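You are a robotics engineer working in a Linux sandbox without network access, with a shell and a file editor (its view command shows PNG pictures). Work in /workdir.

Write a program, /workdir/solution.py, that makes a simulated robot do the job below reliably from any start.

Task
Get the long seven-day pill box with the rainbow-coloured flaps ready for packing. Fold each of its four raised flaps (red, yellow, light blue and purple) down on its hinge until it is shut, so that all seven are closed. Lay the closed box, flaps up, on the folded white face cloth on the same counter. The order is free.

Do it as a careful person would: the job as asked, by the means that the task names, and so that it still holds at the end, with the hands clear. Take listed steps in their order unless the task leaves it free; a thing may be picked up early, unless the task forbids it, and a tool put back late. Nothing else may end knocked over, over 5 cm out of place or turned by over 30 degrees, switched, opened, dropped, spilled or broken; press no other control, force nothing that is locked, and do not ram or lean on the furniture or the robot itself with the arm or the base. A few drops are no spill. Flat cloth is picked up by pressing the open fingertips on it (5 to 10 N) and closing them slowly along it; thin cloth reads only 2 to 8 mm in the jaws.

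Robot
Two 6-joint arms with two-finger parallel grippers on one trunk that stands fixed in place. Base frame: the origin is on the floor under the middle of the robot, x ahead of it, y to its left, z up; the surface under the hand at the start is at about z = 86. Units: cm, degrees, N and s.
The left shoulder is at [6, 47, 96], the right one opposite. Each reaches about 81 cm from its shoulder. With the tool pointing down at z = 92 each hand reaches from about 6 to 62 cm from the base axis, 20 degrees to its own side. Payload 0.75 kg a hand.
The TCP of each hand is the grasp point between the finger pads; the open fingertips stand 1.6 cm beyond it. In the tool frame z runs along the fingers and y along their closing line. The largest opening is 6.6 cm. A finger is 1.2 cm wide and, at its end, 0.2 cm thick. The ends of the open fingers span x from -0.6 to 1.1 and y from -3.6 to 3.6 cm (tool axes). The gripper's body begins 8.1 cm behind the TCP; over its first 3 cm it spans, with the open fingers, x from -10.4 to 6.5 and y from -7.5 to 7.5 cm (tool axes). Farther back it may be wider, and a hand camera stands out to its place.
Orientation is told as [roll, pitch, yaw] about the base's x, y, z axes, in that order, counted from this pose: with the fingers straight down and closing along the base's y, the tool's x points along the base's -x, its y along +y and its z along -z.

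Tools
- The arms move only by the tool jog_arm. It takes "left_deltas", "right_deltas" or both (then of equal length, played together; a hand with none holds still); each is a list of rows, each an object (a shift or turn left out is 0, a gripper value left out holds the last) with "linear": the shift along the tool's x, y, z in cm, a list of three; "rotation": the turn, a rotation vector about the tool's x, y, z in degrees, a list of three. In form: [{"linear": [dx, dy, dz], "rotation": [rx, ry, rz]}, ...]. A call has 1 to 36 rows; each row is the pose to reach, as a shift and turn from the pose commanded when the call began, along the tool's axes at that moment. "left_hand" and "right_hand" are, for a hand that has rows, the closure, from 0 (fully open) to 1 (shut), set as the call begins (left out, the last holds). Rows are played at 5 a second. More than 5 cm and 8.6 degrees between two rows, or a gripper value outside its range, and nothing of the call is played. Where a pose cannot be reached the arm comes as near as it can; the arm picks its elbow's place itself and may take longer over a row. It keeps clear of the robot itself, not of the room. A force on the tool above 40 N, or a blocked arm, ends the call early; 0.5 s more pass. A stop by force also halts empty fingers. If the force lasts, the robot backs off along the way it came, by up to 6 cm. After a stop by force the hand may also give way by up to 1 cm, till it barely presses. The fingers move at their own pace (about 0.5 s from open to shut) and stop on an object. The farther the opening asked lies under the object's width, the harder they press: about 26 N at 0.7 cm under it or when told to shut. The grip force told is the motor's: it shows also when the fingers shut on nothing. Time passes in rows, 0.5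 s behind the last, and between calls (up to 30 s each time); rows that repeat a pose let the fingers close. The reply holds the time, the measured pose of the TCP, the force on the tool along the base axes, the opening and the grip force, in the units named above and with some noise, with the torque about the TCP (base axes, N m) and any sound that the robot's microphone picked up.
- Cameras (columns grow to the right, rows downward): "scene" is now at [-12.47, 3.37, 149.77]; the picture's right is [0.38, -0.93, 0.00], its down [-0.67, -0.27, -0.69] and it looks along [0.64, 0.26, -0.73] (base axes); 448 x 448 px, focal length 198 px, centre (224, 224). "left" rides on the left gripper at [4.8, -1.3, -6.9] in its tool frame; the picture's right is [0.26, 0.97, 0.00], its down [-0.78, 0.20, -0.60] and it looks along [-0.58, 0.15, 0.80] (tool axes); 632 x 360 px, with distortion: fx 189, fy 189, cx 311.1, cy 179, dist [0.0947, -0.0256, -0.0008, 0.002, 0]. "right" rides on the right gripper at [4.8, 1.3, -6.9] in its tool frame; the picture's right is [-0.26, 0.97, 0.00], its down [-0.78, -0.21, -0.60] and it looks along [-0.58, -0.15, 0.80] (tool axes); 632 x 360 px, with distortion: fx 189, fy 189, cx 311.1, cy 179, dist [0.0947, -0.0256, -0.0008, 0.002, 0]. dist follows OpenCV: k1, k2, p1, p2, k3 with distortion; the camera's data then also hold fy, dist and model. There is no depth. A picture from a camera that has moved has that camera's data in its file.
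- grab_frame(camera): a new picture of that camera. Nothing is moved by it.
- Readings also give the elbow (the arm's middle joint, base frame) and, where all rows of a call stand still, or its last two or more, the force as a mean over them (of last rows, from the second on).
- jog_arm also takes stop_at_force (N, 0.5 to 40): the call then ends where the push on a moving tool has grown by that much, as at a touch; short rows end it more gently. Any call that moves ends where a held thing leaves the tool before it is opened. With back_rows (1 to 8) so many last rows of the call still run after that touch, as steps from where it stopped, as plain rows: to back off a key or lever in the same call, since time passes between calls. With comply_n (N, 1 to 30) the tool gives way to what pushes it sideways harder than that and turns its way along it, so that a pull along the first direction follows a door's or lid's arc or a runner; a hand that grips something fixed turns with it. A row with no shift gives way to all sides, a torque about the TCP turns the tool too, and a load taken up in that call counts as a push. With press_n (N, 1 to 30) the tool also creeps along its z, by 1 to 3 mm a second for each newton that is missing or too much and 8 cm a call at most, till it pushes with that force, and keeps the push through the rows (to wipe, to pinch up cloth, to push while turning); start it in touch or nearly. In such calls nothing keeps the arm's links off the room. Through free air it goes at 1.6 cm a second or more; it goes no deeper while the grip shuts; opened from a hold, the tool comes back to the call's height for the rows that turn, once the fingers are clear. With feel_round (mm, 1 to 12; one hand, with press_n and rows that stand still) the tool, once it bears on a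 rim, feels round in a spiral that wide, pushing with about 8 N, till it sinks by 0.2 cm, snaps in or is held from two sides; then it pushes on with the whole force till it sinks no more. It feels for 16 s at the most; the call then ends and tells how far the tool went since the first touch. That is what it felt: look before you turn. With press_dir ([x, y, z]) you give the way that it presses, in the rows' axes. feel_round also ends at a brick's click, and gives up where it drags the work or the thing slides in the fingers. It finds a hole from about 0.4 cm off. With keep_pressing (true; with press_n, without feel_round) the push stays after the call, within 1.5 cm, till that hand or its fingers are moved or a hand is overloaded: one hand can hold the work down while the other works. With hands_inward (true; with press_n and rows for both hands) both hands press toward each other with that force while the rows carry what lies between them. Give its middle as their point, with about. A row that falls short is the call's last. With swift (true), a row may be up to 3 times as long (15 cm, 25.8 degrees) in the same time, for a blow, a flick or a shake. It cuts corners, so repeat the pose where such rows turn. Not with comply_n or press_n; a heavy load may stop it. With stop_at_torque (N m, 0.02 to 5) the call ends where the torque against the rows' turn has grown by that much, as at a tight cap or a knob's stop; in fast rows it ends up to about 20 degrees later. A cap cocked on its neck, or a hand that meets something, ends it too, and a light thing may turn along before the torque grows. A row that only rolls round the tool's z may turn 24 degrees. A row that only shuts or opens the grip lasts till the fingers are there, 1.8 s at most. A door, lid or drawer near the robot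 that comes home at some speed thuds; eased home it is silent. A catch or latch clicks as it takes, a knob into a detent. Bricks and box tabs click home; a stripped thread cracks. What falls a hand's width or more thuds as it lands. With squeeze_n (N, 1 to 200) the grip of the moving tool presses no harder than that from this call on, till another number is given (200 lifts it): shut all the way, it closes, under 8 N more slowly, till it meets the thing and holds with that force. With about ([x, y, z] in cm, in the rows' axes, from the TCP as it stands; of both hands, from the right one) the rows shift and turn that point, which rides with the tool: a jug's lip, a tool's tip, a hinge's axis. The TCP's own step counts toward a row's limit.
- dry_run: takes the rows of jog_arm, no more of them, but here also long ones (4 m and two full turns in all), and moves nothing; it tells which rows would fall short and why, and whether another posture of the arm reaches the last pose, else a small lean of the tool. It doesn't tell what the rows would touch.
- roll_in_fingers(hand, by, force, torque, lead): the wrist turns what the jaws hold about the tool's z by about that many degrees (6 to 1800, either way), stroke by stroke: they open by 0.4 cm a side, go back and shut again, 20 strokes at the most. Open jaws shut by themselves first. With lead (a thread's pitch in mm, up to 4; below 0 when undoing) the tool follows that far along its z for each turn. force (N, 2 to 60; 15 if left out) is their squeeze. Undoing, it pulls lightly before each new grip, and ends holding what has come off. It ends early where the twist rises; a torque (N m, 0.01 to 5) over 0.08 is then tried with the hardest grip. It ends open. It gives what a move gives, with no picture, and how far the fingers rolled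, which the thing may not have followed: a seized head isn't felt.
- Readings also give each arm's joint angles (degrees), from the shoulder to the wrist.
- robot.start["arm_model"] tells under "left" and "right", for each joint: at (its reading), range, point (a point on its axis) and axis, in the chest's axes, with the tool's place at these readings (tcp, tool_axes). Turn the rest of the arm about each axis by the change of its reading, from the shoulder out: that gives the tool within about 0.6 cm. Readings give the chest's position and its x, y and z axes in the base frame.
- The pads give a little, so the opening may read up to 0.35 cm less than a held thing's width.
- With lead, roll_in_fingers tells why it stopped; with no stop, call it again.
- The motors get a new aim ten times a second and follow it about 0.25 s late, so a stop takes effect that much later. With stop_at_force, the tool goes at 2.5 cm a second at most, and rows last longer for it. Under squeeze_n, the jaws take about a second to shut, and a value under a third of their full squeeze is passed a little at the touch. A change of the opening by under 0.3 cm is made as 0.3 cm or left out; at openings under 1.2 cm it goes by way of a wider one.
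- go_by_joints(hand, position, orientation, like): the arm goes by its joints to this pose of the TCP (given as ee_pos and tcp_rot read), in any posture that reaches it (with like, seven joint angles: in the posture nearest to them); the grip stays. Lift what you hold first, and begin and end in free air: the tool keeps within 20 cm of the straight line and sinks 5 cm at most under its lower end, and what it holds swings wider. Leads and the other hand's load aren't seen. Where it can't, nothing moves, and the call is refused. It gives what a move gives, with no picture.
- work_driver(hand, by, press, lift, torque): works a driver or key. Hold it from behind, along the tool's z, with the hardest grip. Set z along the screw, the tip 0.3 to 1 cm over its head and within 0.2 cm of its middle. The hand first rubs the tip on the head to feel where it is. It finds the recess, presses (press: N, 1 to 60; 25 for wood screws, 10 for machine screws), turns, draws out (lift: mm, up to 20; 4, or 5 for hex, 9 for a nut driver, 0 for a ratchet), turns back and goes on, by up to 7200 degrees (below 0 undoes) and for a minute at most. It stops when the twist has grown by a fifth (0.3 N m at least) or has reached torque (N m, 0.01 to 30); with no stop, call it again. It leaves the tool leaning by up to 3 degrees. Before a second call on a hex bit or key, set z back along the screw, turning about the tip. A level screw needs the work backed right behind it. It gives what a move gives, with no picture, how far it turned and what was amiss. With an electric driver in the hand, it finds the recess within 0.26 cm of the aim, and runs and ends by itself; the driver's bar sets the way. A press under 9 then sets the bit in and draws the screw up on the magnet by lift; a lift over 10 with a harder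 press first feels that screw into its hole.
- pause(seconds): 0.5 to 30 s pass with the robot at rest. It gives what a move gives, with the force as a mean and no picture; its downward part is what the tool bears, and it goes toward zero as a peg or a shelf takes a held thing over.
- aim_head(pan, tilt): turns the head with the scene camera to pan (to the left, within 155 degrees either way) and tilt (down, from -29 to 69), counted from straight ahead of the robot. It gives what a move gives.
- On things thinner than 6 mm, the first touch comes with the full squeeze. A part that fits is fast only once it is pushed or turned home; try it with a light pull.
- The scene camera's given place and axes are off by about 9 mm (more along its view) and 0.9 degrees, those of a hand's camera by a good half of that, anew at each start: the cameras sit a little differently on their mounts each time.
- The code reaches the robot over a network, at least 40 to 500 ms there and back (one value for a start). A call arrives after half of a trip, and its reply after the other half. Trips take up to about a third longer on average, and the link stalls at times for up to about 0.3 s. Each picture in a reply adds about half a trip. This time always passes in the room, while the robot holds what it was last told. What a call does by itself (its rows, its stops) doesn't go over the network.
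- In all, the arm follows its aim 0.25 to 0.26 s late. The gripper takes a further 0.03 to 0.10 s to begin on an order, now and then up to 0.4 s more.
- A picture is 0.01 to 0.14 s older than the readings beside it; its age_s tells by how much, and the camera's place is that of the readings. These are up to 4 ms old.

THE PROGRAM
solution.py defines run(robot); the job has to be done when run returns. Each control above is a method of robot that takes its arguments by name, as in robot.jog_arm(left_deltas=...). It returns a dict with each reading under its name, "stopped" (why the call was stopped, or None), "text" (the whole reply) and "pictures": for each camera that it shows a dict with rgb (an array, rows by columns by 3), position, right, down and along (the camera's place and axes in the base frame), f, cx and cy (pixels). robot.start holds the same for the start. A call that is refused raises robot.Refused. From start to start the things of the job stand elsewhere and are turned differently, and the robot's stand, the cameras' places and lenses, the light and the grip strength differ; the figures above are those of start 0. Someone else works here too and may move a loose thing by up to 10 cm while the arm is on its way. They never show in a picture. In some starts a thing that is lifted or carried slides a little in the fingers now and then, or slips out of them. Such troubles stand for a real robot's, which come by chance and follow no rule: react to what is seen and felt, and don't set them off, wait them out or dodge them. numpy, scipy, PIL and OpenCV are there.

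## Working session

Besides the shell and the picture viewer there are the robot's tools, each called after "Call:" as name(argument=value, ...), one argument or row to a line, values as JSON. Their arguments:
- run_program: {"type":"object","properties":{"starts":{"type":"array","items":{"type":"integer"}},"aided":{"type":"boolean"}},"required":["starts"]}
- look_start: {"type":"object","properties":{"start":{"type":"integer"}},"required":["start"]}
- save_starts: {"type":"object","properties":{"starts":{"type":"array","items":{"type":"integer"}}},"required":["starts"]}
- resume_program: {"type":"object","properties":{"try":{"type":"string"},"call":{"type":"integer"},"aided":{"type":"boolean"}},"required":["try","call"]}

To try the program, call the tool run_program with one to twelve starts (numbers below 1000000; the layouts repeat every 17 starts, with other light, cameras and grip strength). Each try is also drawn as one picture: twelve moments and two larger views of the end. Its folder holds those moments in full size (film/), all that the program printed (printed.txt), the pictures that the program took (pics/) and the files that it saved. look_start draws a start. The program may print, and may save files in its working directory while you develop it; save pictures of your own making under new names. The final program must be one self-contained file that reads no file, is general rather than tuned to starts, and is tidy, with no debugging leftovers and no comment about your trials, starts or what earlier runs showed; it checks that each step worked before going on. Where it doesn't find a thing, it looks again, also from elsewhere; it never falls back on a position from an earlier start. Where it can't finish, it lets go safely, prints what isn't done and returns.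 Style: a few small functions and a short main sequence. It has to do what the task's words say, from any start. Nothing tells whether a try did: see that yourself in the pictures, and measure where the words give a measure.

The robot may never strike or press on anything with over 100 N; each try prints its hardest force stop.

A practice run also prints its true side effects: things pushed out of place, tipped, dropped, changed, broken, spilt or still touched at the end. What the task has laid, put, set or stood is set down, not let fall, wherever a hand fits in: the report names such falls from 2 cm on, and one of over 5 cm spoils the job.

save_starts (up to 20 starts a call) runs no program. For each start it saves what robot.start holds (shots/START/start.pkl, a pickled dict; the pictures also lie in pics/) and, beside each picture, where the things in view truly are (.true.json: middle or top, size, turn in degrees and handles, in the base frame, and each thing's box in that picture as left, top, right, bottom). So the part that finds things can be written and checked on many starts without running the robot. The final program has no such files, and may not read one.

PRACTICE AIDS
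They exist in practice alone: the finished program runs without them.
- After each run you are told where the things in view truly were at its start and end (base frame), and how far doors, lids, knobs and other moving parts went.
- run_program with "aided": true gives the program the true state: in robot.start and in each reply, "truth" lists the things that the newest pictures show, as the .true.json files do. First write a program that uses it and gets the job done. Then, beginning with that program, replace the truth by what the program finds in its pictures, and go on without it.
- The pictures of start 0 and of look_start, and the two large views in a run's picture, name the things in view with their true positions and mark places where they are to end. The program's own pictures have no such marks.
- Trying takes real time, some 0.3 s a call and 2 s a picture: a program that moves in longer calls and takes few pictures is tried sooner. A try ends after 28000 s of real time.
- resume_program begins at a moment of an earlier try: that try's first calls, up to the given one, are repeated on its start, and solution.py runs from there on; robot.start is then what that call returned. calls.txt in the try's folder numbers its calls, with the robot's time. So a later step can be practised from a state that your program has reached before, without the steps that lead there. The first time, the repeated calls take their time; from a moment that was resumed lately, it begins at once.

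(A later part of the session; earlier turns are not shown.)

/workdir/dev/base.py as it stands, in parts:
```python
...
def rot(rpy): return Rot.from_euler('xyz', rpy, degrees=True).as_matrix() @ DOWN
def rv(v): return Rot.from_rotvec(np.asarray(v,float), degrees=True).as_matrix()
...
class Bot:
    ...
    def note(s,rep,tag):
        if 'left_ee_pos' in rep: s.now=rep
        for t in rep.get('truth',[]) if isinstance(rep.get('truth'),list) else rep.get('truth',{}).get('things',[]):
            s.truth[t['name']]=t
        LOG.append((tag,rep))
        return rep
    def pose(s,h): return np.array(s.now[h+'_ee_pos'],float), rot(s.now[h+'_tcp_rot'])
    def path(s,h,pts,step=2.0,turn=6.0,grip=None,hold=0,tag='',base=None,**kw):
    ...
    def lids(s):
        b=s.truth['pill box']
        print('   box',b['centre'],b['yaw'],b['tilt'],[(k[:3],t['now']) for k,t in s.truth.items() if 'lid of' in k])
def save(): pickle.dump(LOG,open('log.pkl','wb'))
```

View /workdir/runs/002_start4/film.png

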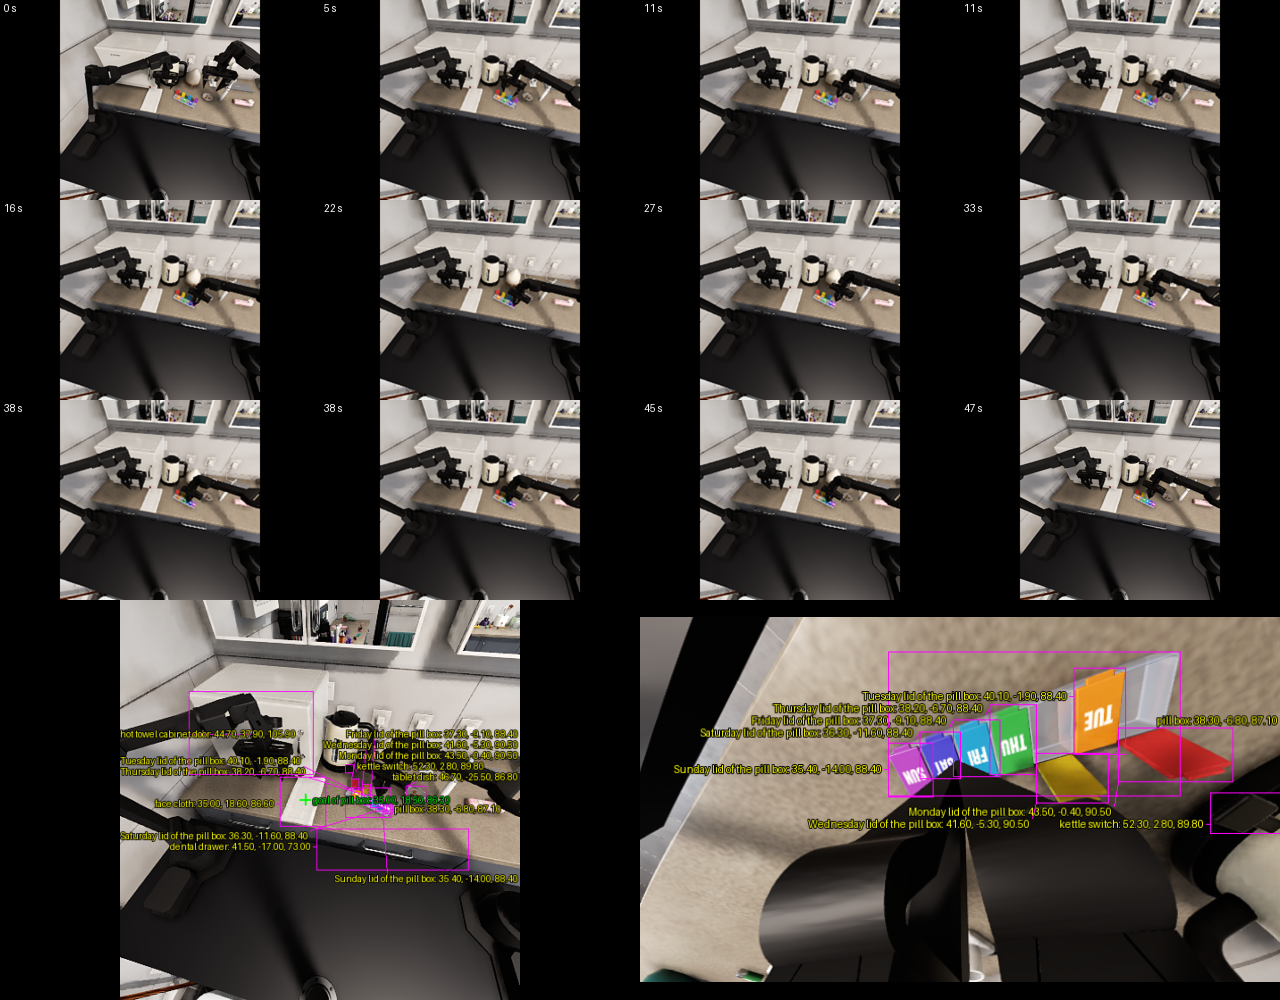

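```bash
cd /workdir; cat > dev/mont.py <<'E'
import sys,glob
from PIL import Image,ImageDraw
def mont(files,out,cols=2,scale=1.0):
    ims=[Image.open(f).convert('RGB') for f in files]
    w=int(max(i.width for i in ims)*scale);h=int(max(i.height for i in ims)*scale)
    im=Image.new('RGB',(w*cols,h*((len(ims)+cols-1)//cols)))
    for k,(i,f) in enumerate(zip(ims,files)):
        i=i.resize((int(i.width*scale),int(i.height*scale)),Image.LANCZOS)
        ImageDraw.Draw(i).text((3,3),'/'.join(f.split('/')[-3:]),fill=(255,0,255))
        im.paste(i,(w*(k%cols),h*(k//cols)))
    im.save(out)
if __name__=='__main__': mont(sys.argv[4:],sys.argv[1],int(sys.argv[2]),float(sys.argv[3]))
E
python3 dev/mont.py /tmp/a.png 2 1 runs/002_start4/pics/0{04,06,09,11,14,22,28,30}_right.png
python3 - <<'E'
import pickle
L=pickle.load(open('/workdir/runs/002_start4/log.pkl','rb'))
keys=set()
for tag,r in L:
    new=set(r)-keys; keys|=new
    if new: print(tag,new)
for tag,r in L:
    std=('left_','right_','clock','chest','head','right j')
    print(tag,[l for l in r['text'].split('\n') if not l.startswith(std)])
E
```

```text
start {'chest position', 'text', 'right_ee_pos', 'right_wrist_force', 'clock', 'right_ft_torque', 'stopped', 'left_gripper_force', 'left_ee_pos', 'right_joint angles', 'chest axes', 'right_gripper_force', 'right_elbow', 'left_tcp_rot', 'right_tcp_rot', 'left_width', 'left_wrist_force', 'right_width', 'truth', 'left_elbow', 'left_ft_torque', 'left_joint angles', 'pictures', 'arm_model', 'head pan, tilt'}
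park {"left joints allow a turn about the tool's z of"}
view {"right joints allow a turn about the tool's z of"}
grab {'taken'}
view2 {'right_mean force', 'left_mean force'}
start []
park ["left joints allow a turn about the tool's z of: [220.0, -120.0]"]
view []
grab ['taken']
view2 []
grab ['taken']
behind []
grab ['taken']
push1 []
grab ['taken']
push2 []
grab ['taken']
press []
press []
press []
press []
press []
up []
grab ['taken']
behind []
grab ['taken']
push1 []
grab ['taken']
push2 []
grab ['taken']
press []
press []
press []
press []
press []
up []
grab ['taken']
```

View /tmp/a.png

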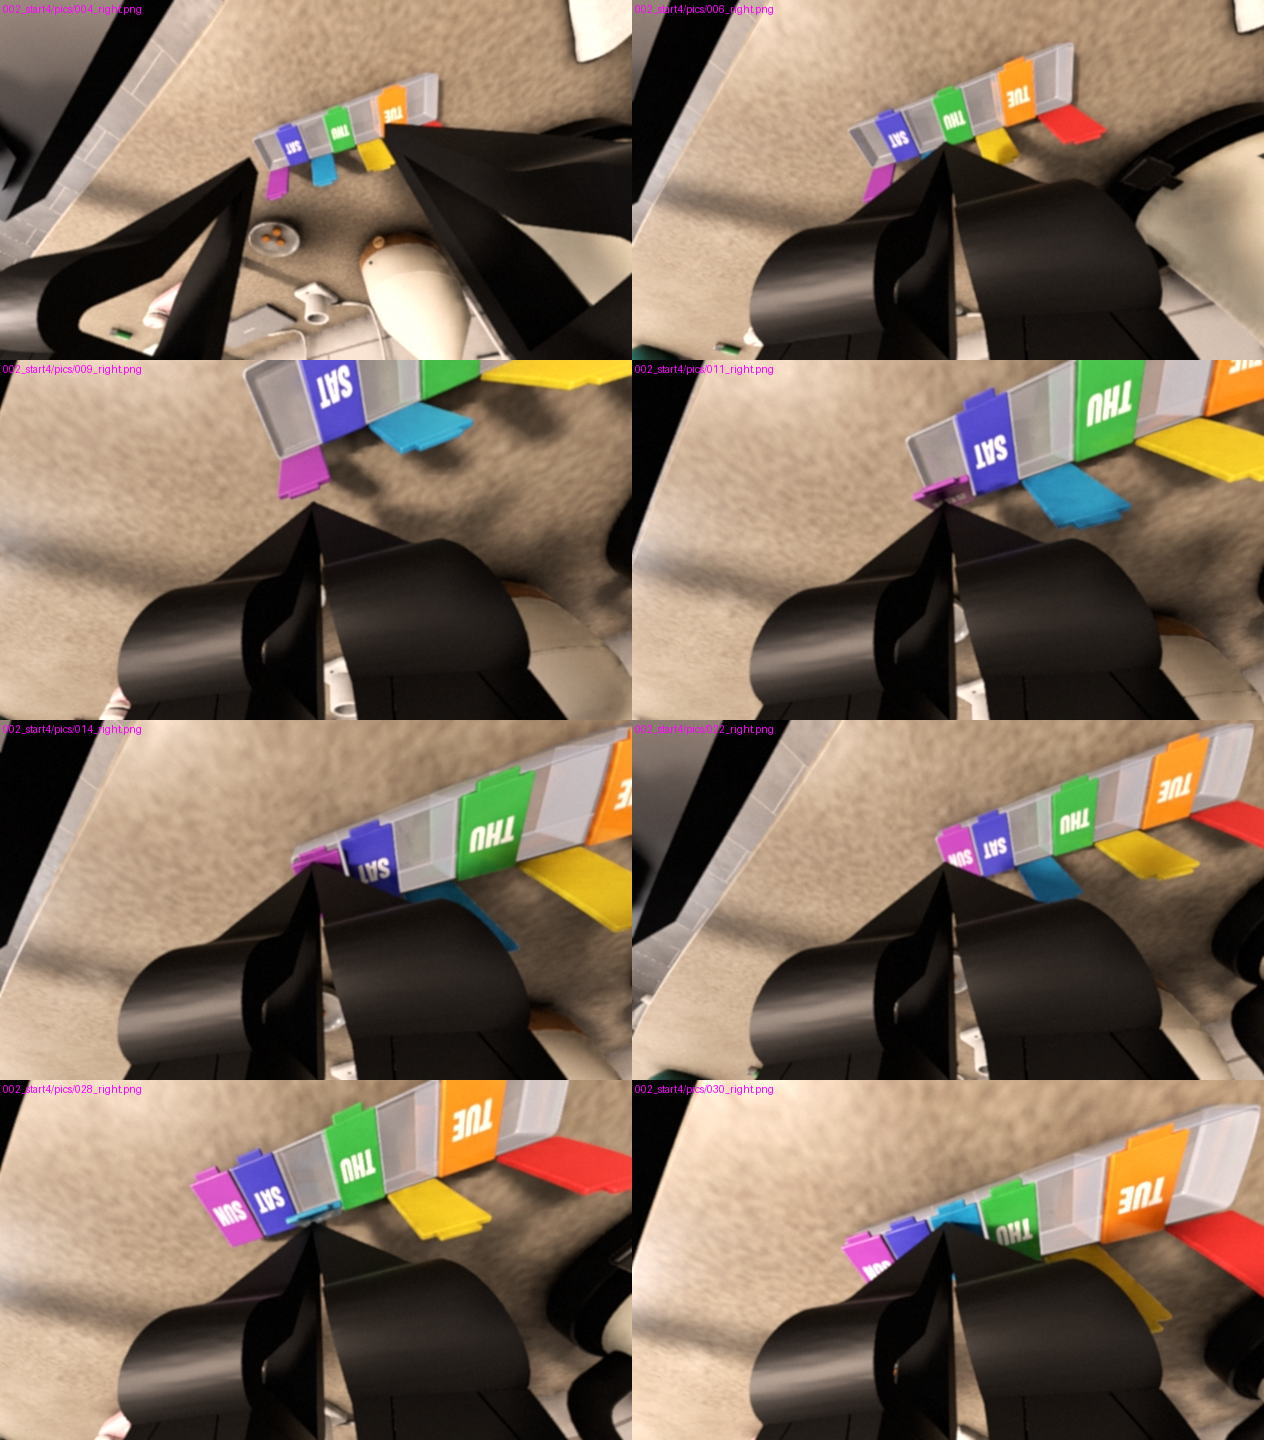

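```bash
cd /workdir; cat > dev/e2.py <<'E'
def run(robot):
    try: main(robot)
    finally: save()
def main(robot):
    b=Bot(robot)
    G=lambda c: b.note(robot.grab_frame(camera=c),'grab')
    def settle(h,p,R,tag,n=3,**kw):
        b.path(h,[(p,R)],tag=tag,**kw)
        for k in range(n):
            q,Q=b.pose(h)
            if np.linalg.norm(q-p)<0.25: break
            b.path(h,[(b.cmd[h][0]+(p-q),R)],tag=tag+'+')
    b.path('left',[((22,20,108),rot([0,0,0])),((20,42,108),rot([0,0,0]))],tag='park',step=3)
    b.path('right',[((20,-12,118),rot([0,0,0]))],tag='show',step=3)
    b.note(robot.aim_head(pan=-15,tilt=40),'head')
    G('scene')
    for yaw in (70,160):
        b.path('right',[((20,-12,118),rot([0,0,yaw]))],tag='show',step=3,turn=8); G('scene')
    b.path('right',[((20,-42,108),rot([0,0,160]))],tag='park',step=3,turn=8)
    b.note(robot.aim_head(pan=0,tilt=50),'head'); G('scene')
    box=b.truth['pill box']; c=np.array(box['centre']); c[2]=86; B=rv([0,0,box['yaw']])
    R=rot([0,0,box['yaw']])
    P=lambda x,y,z: c+B@[x,y,z+1.5]
    b.path('right',[((22,-15,105),R),(P(0,0,12),R)],tag='over',step=3,turn=8); G('right')
    settle('right',P(0,0.8,8),R,'hover'); G('right')
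    settle('right',P(0,0.8,3.5),R,'low'); G('right'); b.lids()
    settle('right',P(0,0.0,3.5),R,'shift'); G('right'); b.lids()
    settle('right',P(0,0.0,0.7),R,'down'); G('right'); b.lids()
    r=b.path('right',[b.cmd['right']],grip=1.0,hold=5,squeeze_n=12,tag='grip'); print(r['text']); G('right'); b.lids()
    settle('right',P(0,0.0,3.2),R,'lift'); G('right'); G('scene'); b.lids()
    c=np.array([34,-2,86.]); R=rot([0,0,180]); B=rv([0,0,180])
    settle('right',P(0,0.0,3.2),R,'carry'); G('right'); b.lids()
    settle('right',P(0,0.0,0.7),R,'lower'); G('right'); b.lids()
    r=b.path('right',[b.cmd['right']],grip=0.0,hold=3,tag='open'); G('right'); b.lids()
    settle('right',P(0,0.0,10),R,'up'); G('right'); b.lids()
E
cat dev/base.py dev/e2.py > solution.py
```

```text
(no output)
```

Call:
run_program(
  starts=[3],
  aided=true,
)

```text
start 3: the program ran to its end; ended at 57 s after 44 calls; force stops 0; side effects: none; picture: runs/003_start3/film.png
truly, at the start (base frame, cm): Monday lid of the pill box middle [47.8, -17.3, 90.5], turned to 100.0 degrees (shut 0.0, open 125.0); Wednesday lid of the pill box middle [42.6, -16.5, 90.5], turned to 100.0 degrees (shut 0.0, open 125.0); Friday lid of the pill box middle [37.5, -15.6, 90.5], turned to 100.0 degrees (shut 0.0, open 125.0); Sunday lid of the pill box middle [32.4, -14.7, 90.5], turned to 100.0 degrees (shut 0.0, open 125.0); pill box middle [40.5, -13.5, 87.1], turned 170.0 degrees; face cloth middle [40.0, 23.6, 86.6], its own corners [[27.8, 29.7, 86.3], [27.9, 29.3, 86.9], [52.0, 29.0, 86.9], [51.9, 29.5, 86.3]], 52% lying open; electric toothbrush button middle [50.6, -30.5, 97.6], slid to -0.0 (shut 0.0, open 0.3); vitamin tablet middle [38.2, -33.5, 86.8], turned -90.0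 degrees; Saturday lid of the pill box middle [35.4, -12.5, 88.4], turned to -0.0 degrees (shut 0.0, open 125.0); vitamin tablet middle [38.2, -35.9, 86.8], turned -90.0 degrees; tablet dish middle [39.0, -34.7, 86.8], turned -90.0 degrees; vitamin tablet middle [40.3, -34.7, 86.8], turned -90.0 degrees; electric toothbrush middle [52.0, -30.5, 96.7], turned -90.0 degrees; Thursday lid of the pill box middle [40.5, -13.4, 88.4], turned to -0.0 degrees (shut 0.0, open 125.0); Tuesday lid of the pill box middle [45.6, -14.3, 88.4], turned to -0.0 degrees (shut 0.0, open 125.0); kettle switch middle [57.3, 7.8, 89.8], turned to 0.0 degrees (shut 0.0, open 14.0)
truly, at the end (base frame, cm): Wednesday lid of the pill box middle [36.8, -2.6, 88.4], turned to -0.0 degrees (shut 0.0, open 125.0); Friday lid of the pill box middle [31.7, -4.0, 90.3], turned to 64.1 degrees (shut 0.0, open 125.0); Sunday lid of the pill box middle [26.5, -5.5, 90.5], turned to 100.0 degrees (shut 0.0, open 125.0); pill box middle [34.2, -2.7, 87.1], turned -179.0 degrees; face cloth middle [40.0, 23.6, 86.6], its own corners [[27.8, 29.7, 86.3], [27.9, 29.3, 86.9], [52.0, 29.0, 86.9], [51.9, 29.5, 86.3]], 52% lying open; Thursday lid of the pill box middle [34.2, -2.6, 88.4], turned to -0.0 degrees (shut 0.0, open 125.0); Tuesday lid of the pill box middle [39.4, -2.5, 88.4], turned to -0.0 degrees (shut 0.0, open 125.0); Saturday lid of the pill box middle [29.0, -2.8, 88.4], turned to 0.0 degrees (shut 0.0, open 125.0); kettle switch middle [57.3, 7.8, 89.8], turned to 0.0 degrees (shut 0.0, open 14.0); dental drawer middle [46.5, -12.0, 73.0], slid to 0.0 (shut 0.0, open 35.0); hot towel cabinet door middle [49.7, 42.9, 105.9], turned to 0.0 degrees (shut 0.0, open 110.0); vitamin tablet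 middle [38.2, -33.5, 86.8], turned -90.0 degrees; electric toothbrush middle [52.0, -30.5, 96.7], turned -90.0 degrees; aroma diffuser lid middle [68.0, -7.5, 95.6], turned to -0.0 degrees (shut 0.0, open 100.0); tablet dish middle [39.0, -34.7, 86.8], turned -90.0 degrees; vitamin tablet middle [40.3, -34.7, 86.8], turned -90.0 degrees
truly, parts that move: Monday lid of the pill box turns from 0 (shut) to 125 (open) degrees: 100 at the start, 100 to 100 on the way, 100 at the end; Wednesday lid of the pill box turns from 0 (shut) to 125 (open) degrees: 100 at the start, -0 to 100 on the way, -0 at the end; Friday lid of the pill box turns from 0 (shut) to 125 (open) degrees: 100 at the start, 64.1 to 100 on the way, 64.1 at the end; Sunday lid of the pill box turns from 0 (shut) to 125 (open) degrees: 100 at the start, 100 to 100 on the way, 100 at the end; electric toothbrush button slides from 0 (shut) to 3 (open) mm: -0 at the start, -0 to -0 on the way, -0 at the end; Saturday lid of the pill box turns from 0 (shut) to 125 (open) degrees: -0 at the start, -0 to -0 on the way, 0 at the end; Thursday lid of the pill box turns from 0 (shut) to 125 (open) degrees: -0 at the start, -0 to -0 on the way, -0 at the end; Tuesday lid of the pill box turns from 0 (shut) to 125 (open) degrees: -0 at the start, -0 to -0 on the way, -0 at the end
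angles: [44.2, 29.6, 0.0, 82.3, -0.3, 67.5, -125.8]
right_elbow: [20.41, -33.1, 119.12]
right joints allow a turn about the tool's z of: [300.0, -50.0]
chest position: [-0.02, 0.02, 96.0]
chest axes: [[1.0, 0.0, 0.0001], [0.0, 1.0, 0.0], [-0.0001, 0.0, 1.0]]
head pan, tilt: [0.0, 50.0]
   box [40.4, -14.2, 87.1] 171.0 0 [('Mon', 100.0), ('Wed', 83.8), ('Fri', 64.1), ('Sun', 100.0), ('Sat', -0.0), ('Thu', -0.0), ('Tue', -0.0)]
lift right t 40.5 err [-0.15 -0.26 -1.39] [-1.2  0.9  0. ] pos [ 40.35 -13.76  89.31] F [-4.2, -5.4, -8.2] w 4.28 stop None []
lift+ right t 41.5 err [ 0.01 -0.19 -1.32] [-1.2  0.9  0. ] pos [ 40.66 -13.43  90.77] F [-4.5, -5.6, -8.3] w 4.28 stop None []
   box [40.6, -14.1, 89.9] 171.0 1 [('Mon', 100.0), ('Wed', -0.0), ('Fri', 64.1), ('Sun', 100.0), ('Sat', -0.0), ('Thu', -0.0), ('Tue', -0.0)]
carry right t 44.6 err [ 0.12 -0.26  0.01] [-0.3 -0.2 -0.2] pos [34.12 -2.26 90.71] F [-13.6, -21.4, -4.7] w 4.26 stop None []
carry+ right t 45.6 err [ 0.19 -0.28 -0.03] [-0.4 -0.2 -0.2] pos [34.07 -2.02 90.66] F [-12.9, -22.1, -4.3] w 4.26 stop None []
   box [34.2, -2.8, 89.8] -179.0 1 [('Mon', 100.0), ('Wed', -0.0), ('Fri', 64.1), ('Sun', 100.0), ('Sat', -0.0), ('Thu', -0.0), ('Tue', -0.0)]
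lower right t 47.3 err [0.13 0.09 0.54] [ 0.1 -0.5 -0.2] pos [34.13 -1.91 88.74] F [2.3, 6.2, 5.8] w 4.26 stop None []
lower+ right t 48.3 err [0.19 0.08 0.55] [-0.  -0.5 -0.2] pos [34.06 -2.01 88.21] F [2.5, 3.1, 4.8] w 4.26 stop None []
   box [34.2, -2.8, 87.3] -179.0 2 [('Mon', 100.0), ('Wed', -0.0), ('Fri', 64.1), ('Sun', 100.0), ('Sat', -0.0), ('Thu', -0.0), ('Tue', -0.0)]
open right t 50.6 err [0.26 0.13 0.46] [ 0.1 -0.6 -0.2] pos [34.13 -1.96 88.12] F [4.1, 6.4, 6.0] w 6.55 stop None []
   box [34.2, -2.7, 87.1] -179.0 0 [('Mon', 100.0), ('Wed', -0.0), ('Fri', 64.1), ('Sun', 100.0), ('Sat', 0.0), ('Thu', -0.0), ('Tue', -0.0)]
up right t 52.9 err [ 0.04 -0.07 -1.87] [-2.   0.7 -0.2] pos [34.04 -2.07 95.63] F [-2.4, -5.1, -9.0] w 6.55 stop None []
up+ right t 53.9 err [ 0.09 -0.06 -1.2 ] [-1.4  0.3 -0.2] pos [34.05 -1.99 98.17] F [-7.3, -13.2, -9.0] w 6.55 stop None []
up+ right t 54.9 err [ 0.22  0.09 -0.94] [-1.1  0.1 -0.2] pos [34.13 -1.85 97.76] F [13.7, 20.4, 7.6] w 6.55 stop None []
up+ right t 55.9 err [ 0.25  0.07 -1.7 ] [-1.9  0.6 -0.2] pos [34.03 -2.02 96.74] F [18.0, 28.5, 6.9] w 6.55 stop None []
   box [34.2, -2.7, 87.1] -179.0 0 [('Mon', 100.0), ('Wed', -0.0), ('Fri', 64.1), ('Sun', 100.0), ('Sat', 0.0), ('Thu', -0.0), ('Tue', -0.0)]
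```

```bash
cd /workdir; grep -v '^left_\|^right_\|^chest\|^head\|^clock' runs/003_start3/printed.txt | cut -c1-200 | head -40; ls runs/003_start3/pics/*.png; python3 - <<'E'
from PIL import Image
import glob
fs=sorted(glob.glob('/workdir/runs/003_start3/pics/*scene.png'))[1:5]
im=Image.new('RGB',(1400,1400))
for k,f in enumerate(fs[:3]):
    i=Image.open(f).crop((124,90,324,290)).point(lambda v:int(255*(v/255)**0.55)).resize((700,700),Image.BICUBIC); im.paste(i,(700*(k%2),700*(k//2)))
im.paste(Image.open(fs[3]).resize((700,700),Image.BICUBIC),(700,700))
im.save('/tmp/a.png')
E
python3 dev/mont.py /tmp/b.png 2 1 $(ls runs/003_start3/pics/*right.png | sed -n '2,7p;11,12p')
```

```text
park left t 3.5 err [ 0.16 -0.08  0.  ] [-0.8 -0.5 -0.4] pos [ 20.16  41.92 108.  ] F [7.2, -3.0, 4.9] w 6.6 stop None []
show right t 5.7 err [-0.08 -0.28 -0.08] [ 0.2 -0.5  0.1] pos [ 19.92 -12.28 117.92] F [-6.5, -16.5, -18.0] w 6.6 stop None []
show right t 10.4 err [-0.16 -0.13  0.08] [-0.1 -0.4 -0.3] pos [ 19.84 -12.13 118.08] F [-5.4, -9.6, -9.2] w 6.6 stop None []
show right t 14.0 err [-0.08 -0.03  0.12] [-0.1 -0.6 -0.6] pos [ 19.92 -12.03 118.12] F [-2.4, -5.9, -5.1] w 6.6 stop None []
park right t 17.5 err [-0.23  0.27  0.16] [ 0.2 -0.1  0.2] pos [ 19.77 -41.73 108.16] F [6.9, 3.4, 9.4] w 6.6 stop None []
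over right t 23.7 err [-0.23 -0.12  0.07] [-0.1 -0.3 -0.1] pos [ 40.27 -13.62  99.57] F [-15.8, -15.4, -7.5] w 6.6 stop None []
hover right t 25.5 err [0.17 0.06 0.28] [-0.1 -0.3  0. ] pos [ 40.53 -14.23  95.78] F [5.8, 6.4, 6.7] w 6.6 stop None []
hover+ right t 26.6 err [0.25 0.02 0.07] [-0.1 -0.2 -0. ] pos [ 40.44 -14.33  95.29] F [7.3, 7.8, 6.1] w 6.6 stop None []
low right t 28.4 err [0.23 0.1  0.68] [ 0.3 -0.7  0. ] pos [ 40.59 -14.19  91.68] F [2.8, 4.2, 7.0] w 6.6 stop None []
low+ right t 29.4 err [0.31 0.07 0.68] [ 0.3 -0.6  0. ] pos [ 40.44 -14.32  91.  ] F [5.3, 3.6, 6.6] w 6.6 stop None []
   box [40.5, -13.5, 87.1] 170.0 0 [('Mon', 100.0), ('Wed', 100.0), ('Fri', 100.0), ('Sun', 100.0), ('Sat', -0.0), ('Thu', -0.0), ('Tue', -0.0)]
shift right t 30.9 err [ 0.08 -0.36  0.14] [ 0.  -0.3  0. ] pos [ 40.58 -13.86  91.14] F [-14.2, -14.7, -3.7] w 6.6 stop None []
shift+ right t 31.9 err [ 0.05 -0.21  0.13] [-0.1 -0.3  0. ] pos [ 40.47 -13.35  90.99] F [-14.6, -15.5, -4.0] w 6.6 stop None []
   box [40.5, -13.5, 87.1] 170.0 0 [('Mon', 100.0), ('Wed', 100.0), ('Fri', 100.0), ('Sun', 100.0), ('Sat', -0.0), ('Thu', -0.0), ('Tue', -0.0)]
down right t 33.6 err [0.17 0.25 0.59] [ 0.3 -0.7  0. ] pos [ 40.67 -13.25  88.79] F [2.6, 4.5, 6.7] w 6.6 stop None []
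down+ right t 34.6 err [0.22 0.17 0.51] [ 0.2 -0.5  0. ] pos [ 40.55 -13.58  88.12] F [3.9, 5.0, 5.6] w 6.6 stop None []
   box [40.5, -13.5, 87.1] 170.0 0 [('Mon', 100.0), ('Wed', 100.0), ('Fri', 100.0), ('Sun', 100.0), ('Sat', -0.0), ('Thu', -0.0), ('Tue', -0.0)]
grip right t 38.3 err [0.16 0.16 0.34] [ 0.2 -0.5  0. ] pos [ 40.49 -13.59  87.95] F [8.0, 7.7, 8.1] w 4.37 stop None []
right joints allow a turn about the tool's z of: [300.0, -50.0]
   box [40.4, -14.2, 87.1] 171.0 0 [('Mon', 100.0), ('Wed', 83.8), ('Fri', 64.1), ('Sun', 100.0), ('Sat', -0.0), ('Thu', -0.0), ('Tue', -0.0)]
lift right t 40.5 err [-0.15 -0.26 -1.39] [-1.2  0.9  0. ] pos [ 40.35 -13.76  89.31] F [-4.2, -5.4, -8.2] w 4.28 stop None []
lift+ right t 41.5 err [ 0.01 -0.19 -1.32] [-1.2  0.9  0. ] pos [ 40.66 -13.43  90.77] F [-4.5, -5.6, -8.3] w 4.28 stop None []
   box [40.6, -14.1, 89.9] 171.0 1 [('Mon', 100.0), ('Wed', -0.0), ('Fri', 64.1), ('Sun', 100.0), ('Sat', -0.0), ('Thu', -0.0), ('Tue', -0.0)]
carry right t 44.6 err [ 0.12 -0.26  0.01] [-0.3 -0.2 -0.2] pos [34.12 -2.26 90.71] F [-13.6, -21.4, -4.7] w 4.26 stop None []
carry+ right t 45.6 err [ 0.19 -0.28 -0.03] [-0.4 -0.2 -0.2] pos [34.07 -2.02 90.66] F [-12.9, -22.1, -4.3] w 4.26 stop None []
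   box [34.2, -2.8, 89.8] -179.0 1 [('Mon', 100.0), ('Wed', -0.0), ('Fri', 64.1), ('Sun', 100.0), ('Sat', -0.0), ('Thu', -0.0), ('Tue', -0.0)]
lower right t 47.3 err [0.13 0.09 0.54] [ 0.1 -0.5 -0.2] pos [34.13 -1.91 88.74] F [2.3, 6.2, 5.8] w 4.26 stop None []
lower+ right t 48.3 err [0.19 0.08 0.55] [-0.  -0.5 -0.2] pos [34.06 -2.01 88.21] F [2.5, 3.1, 4.8] w 4.26 stop None []
   box [34.2, -2.8, 87.3] -179.0 2 [('Mon', 100.0), ('Wed', -0.0), ('Fri', 64.1), ('Sun', 100.0), ('Sat', -0.0), ('Thu', -0.0), ('Tue', -0.0)]
open right t 50.6 err [0.26 0.13 0.46] [ 0.1 -0.6 -0.2] pos [34.13 -1.96 88.12] F [4.1, 6.4, 6.0] w 6.55 stop None []
   box [34.2, -2.7, 87.1] -179.0 0 [('Mon', 100.0), ('Wed', -0.0), ('Fri', 64.1), ('Sun', 100.0), ('Sat', 0.0), ('Thu', -0.0), ('Tue', -0.0)]
up right t 52.9 err [ 0.04 -0.07 -1.87] [-2.   0.7 -0.2] pos [34.04 -2.07 95.63] F [-2.4, -5.1, -9.0] w 6.55 stop None []
up+ right t 53.9 err [ 0.09 -0.06 -1.2 ] [-1.4  0.3 -0.2] pos [34.05 -1.99 98.17] F [-7.3, -13.2, -9.0] w 6.55 stop None []
up+ right t 54.9 err [ 0.22  0.09 -0.94] [-1.1  0.1 -0.2] pos [34.13 -1.85 97.76] F [13.7, 20.4, 7.6] w 6.55 stop None []
up+ right t 55.9 err [ 0.25  0.07 -1.7 ] [-1.9  0.6 -0.2] pos [34.03 -2.02 96.74] F [18.0, 28.5, 6.9] w 6.55 stop None []
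   box [34.2, -2.7, 87.1] -179.0 0 [('Mon', 100.0), ('Wed', -0.0), ('Fri', 64.1), ('Sun', 100.0), ('Sat', 0.0), ('Thu', -0.0), ('Tue', -0.0)]
runs/003_start3/pics/000_left.png
runs/003_start3/pics/000_right.png
runs/003_start3/pics/000_scene.png
runs/003_start3/pics/005_scene.png
runs/003_start3/pics/007_scene.png
runs/003_start3/pics/009_scene.png
runs/003_start3/pics/012_scene.png
runs/003_start3/pics/014_right.png
runs/003_start3/pics/018_right.png
runs/003_start3/pics/021_right.png
runs/003_start3/pics/025_right.png
runs/003_start3/pics/028_right.png
runs/003_start3/pics/031_right.png
runs/003_start3/pics/034_right.png
runs/003_start3/pics/035_scene.png
runs/003_start3/pics/038_right.png
runs/003_start3/pics/042_right.png
runs/003_start3/pics/044_right.png
runs/003_start3/pics/050_right.png
```

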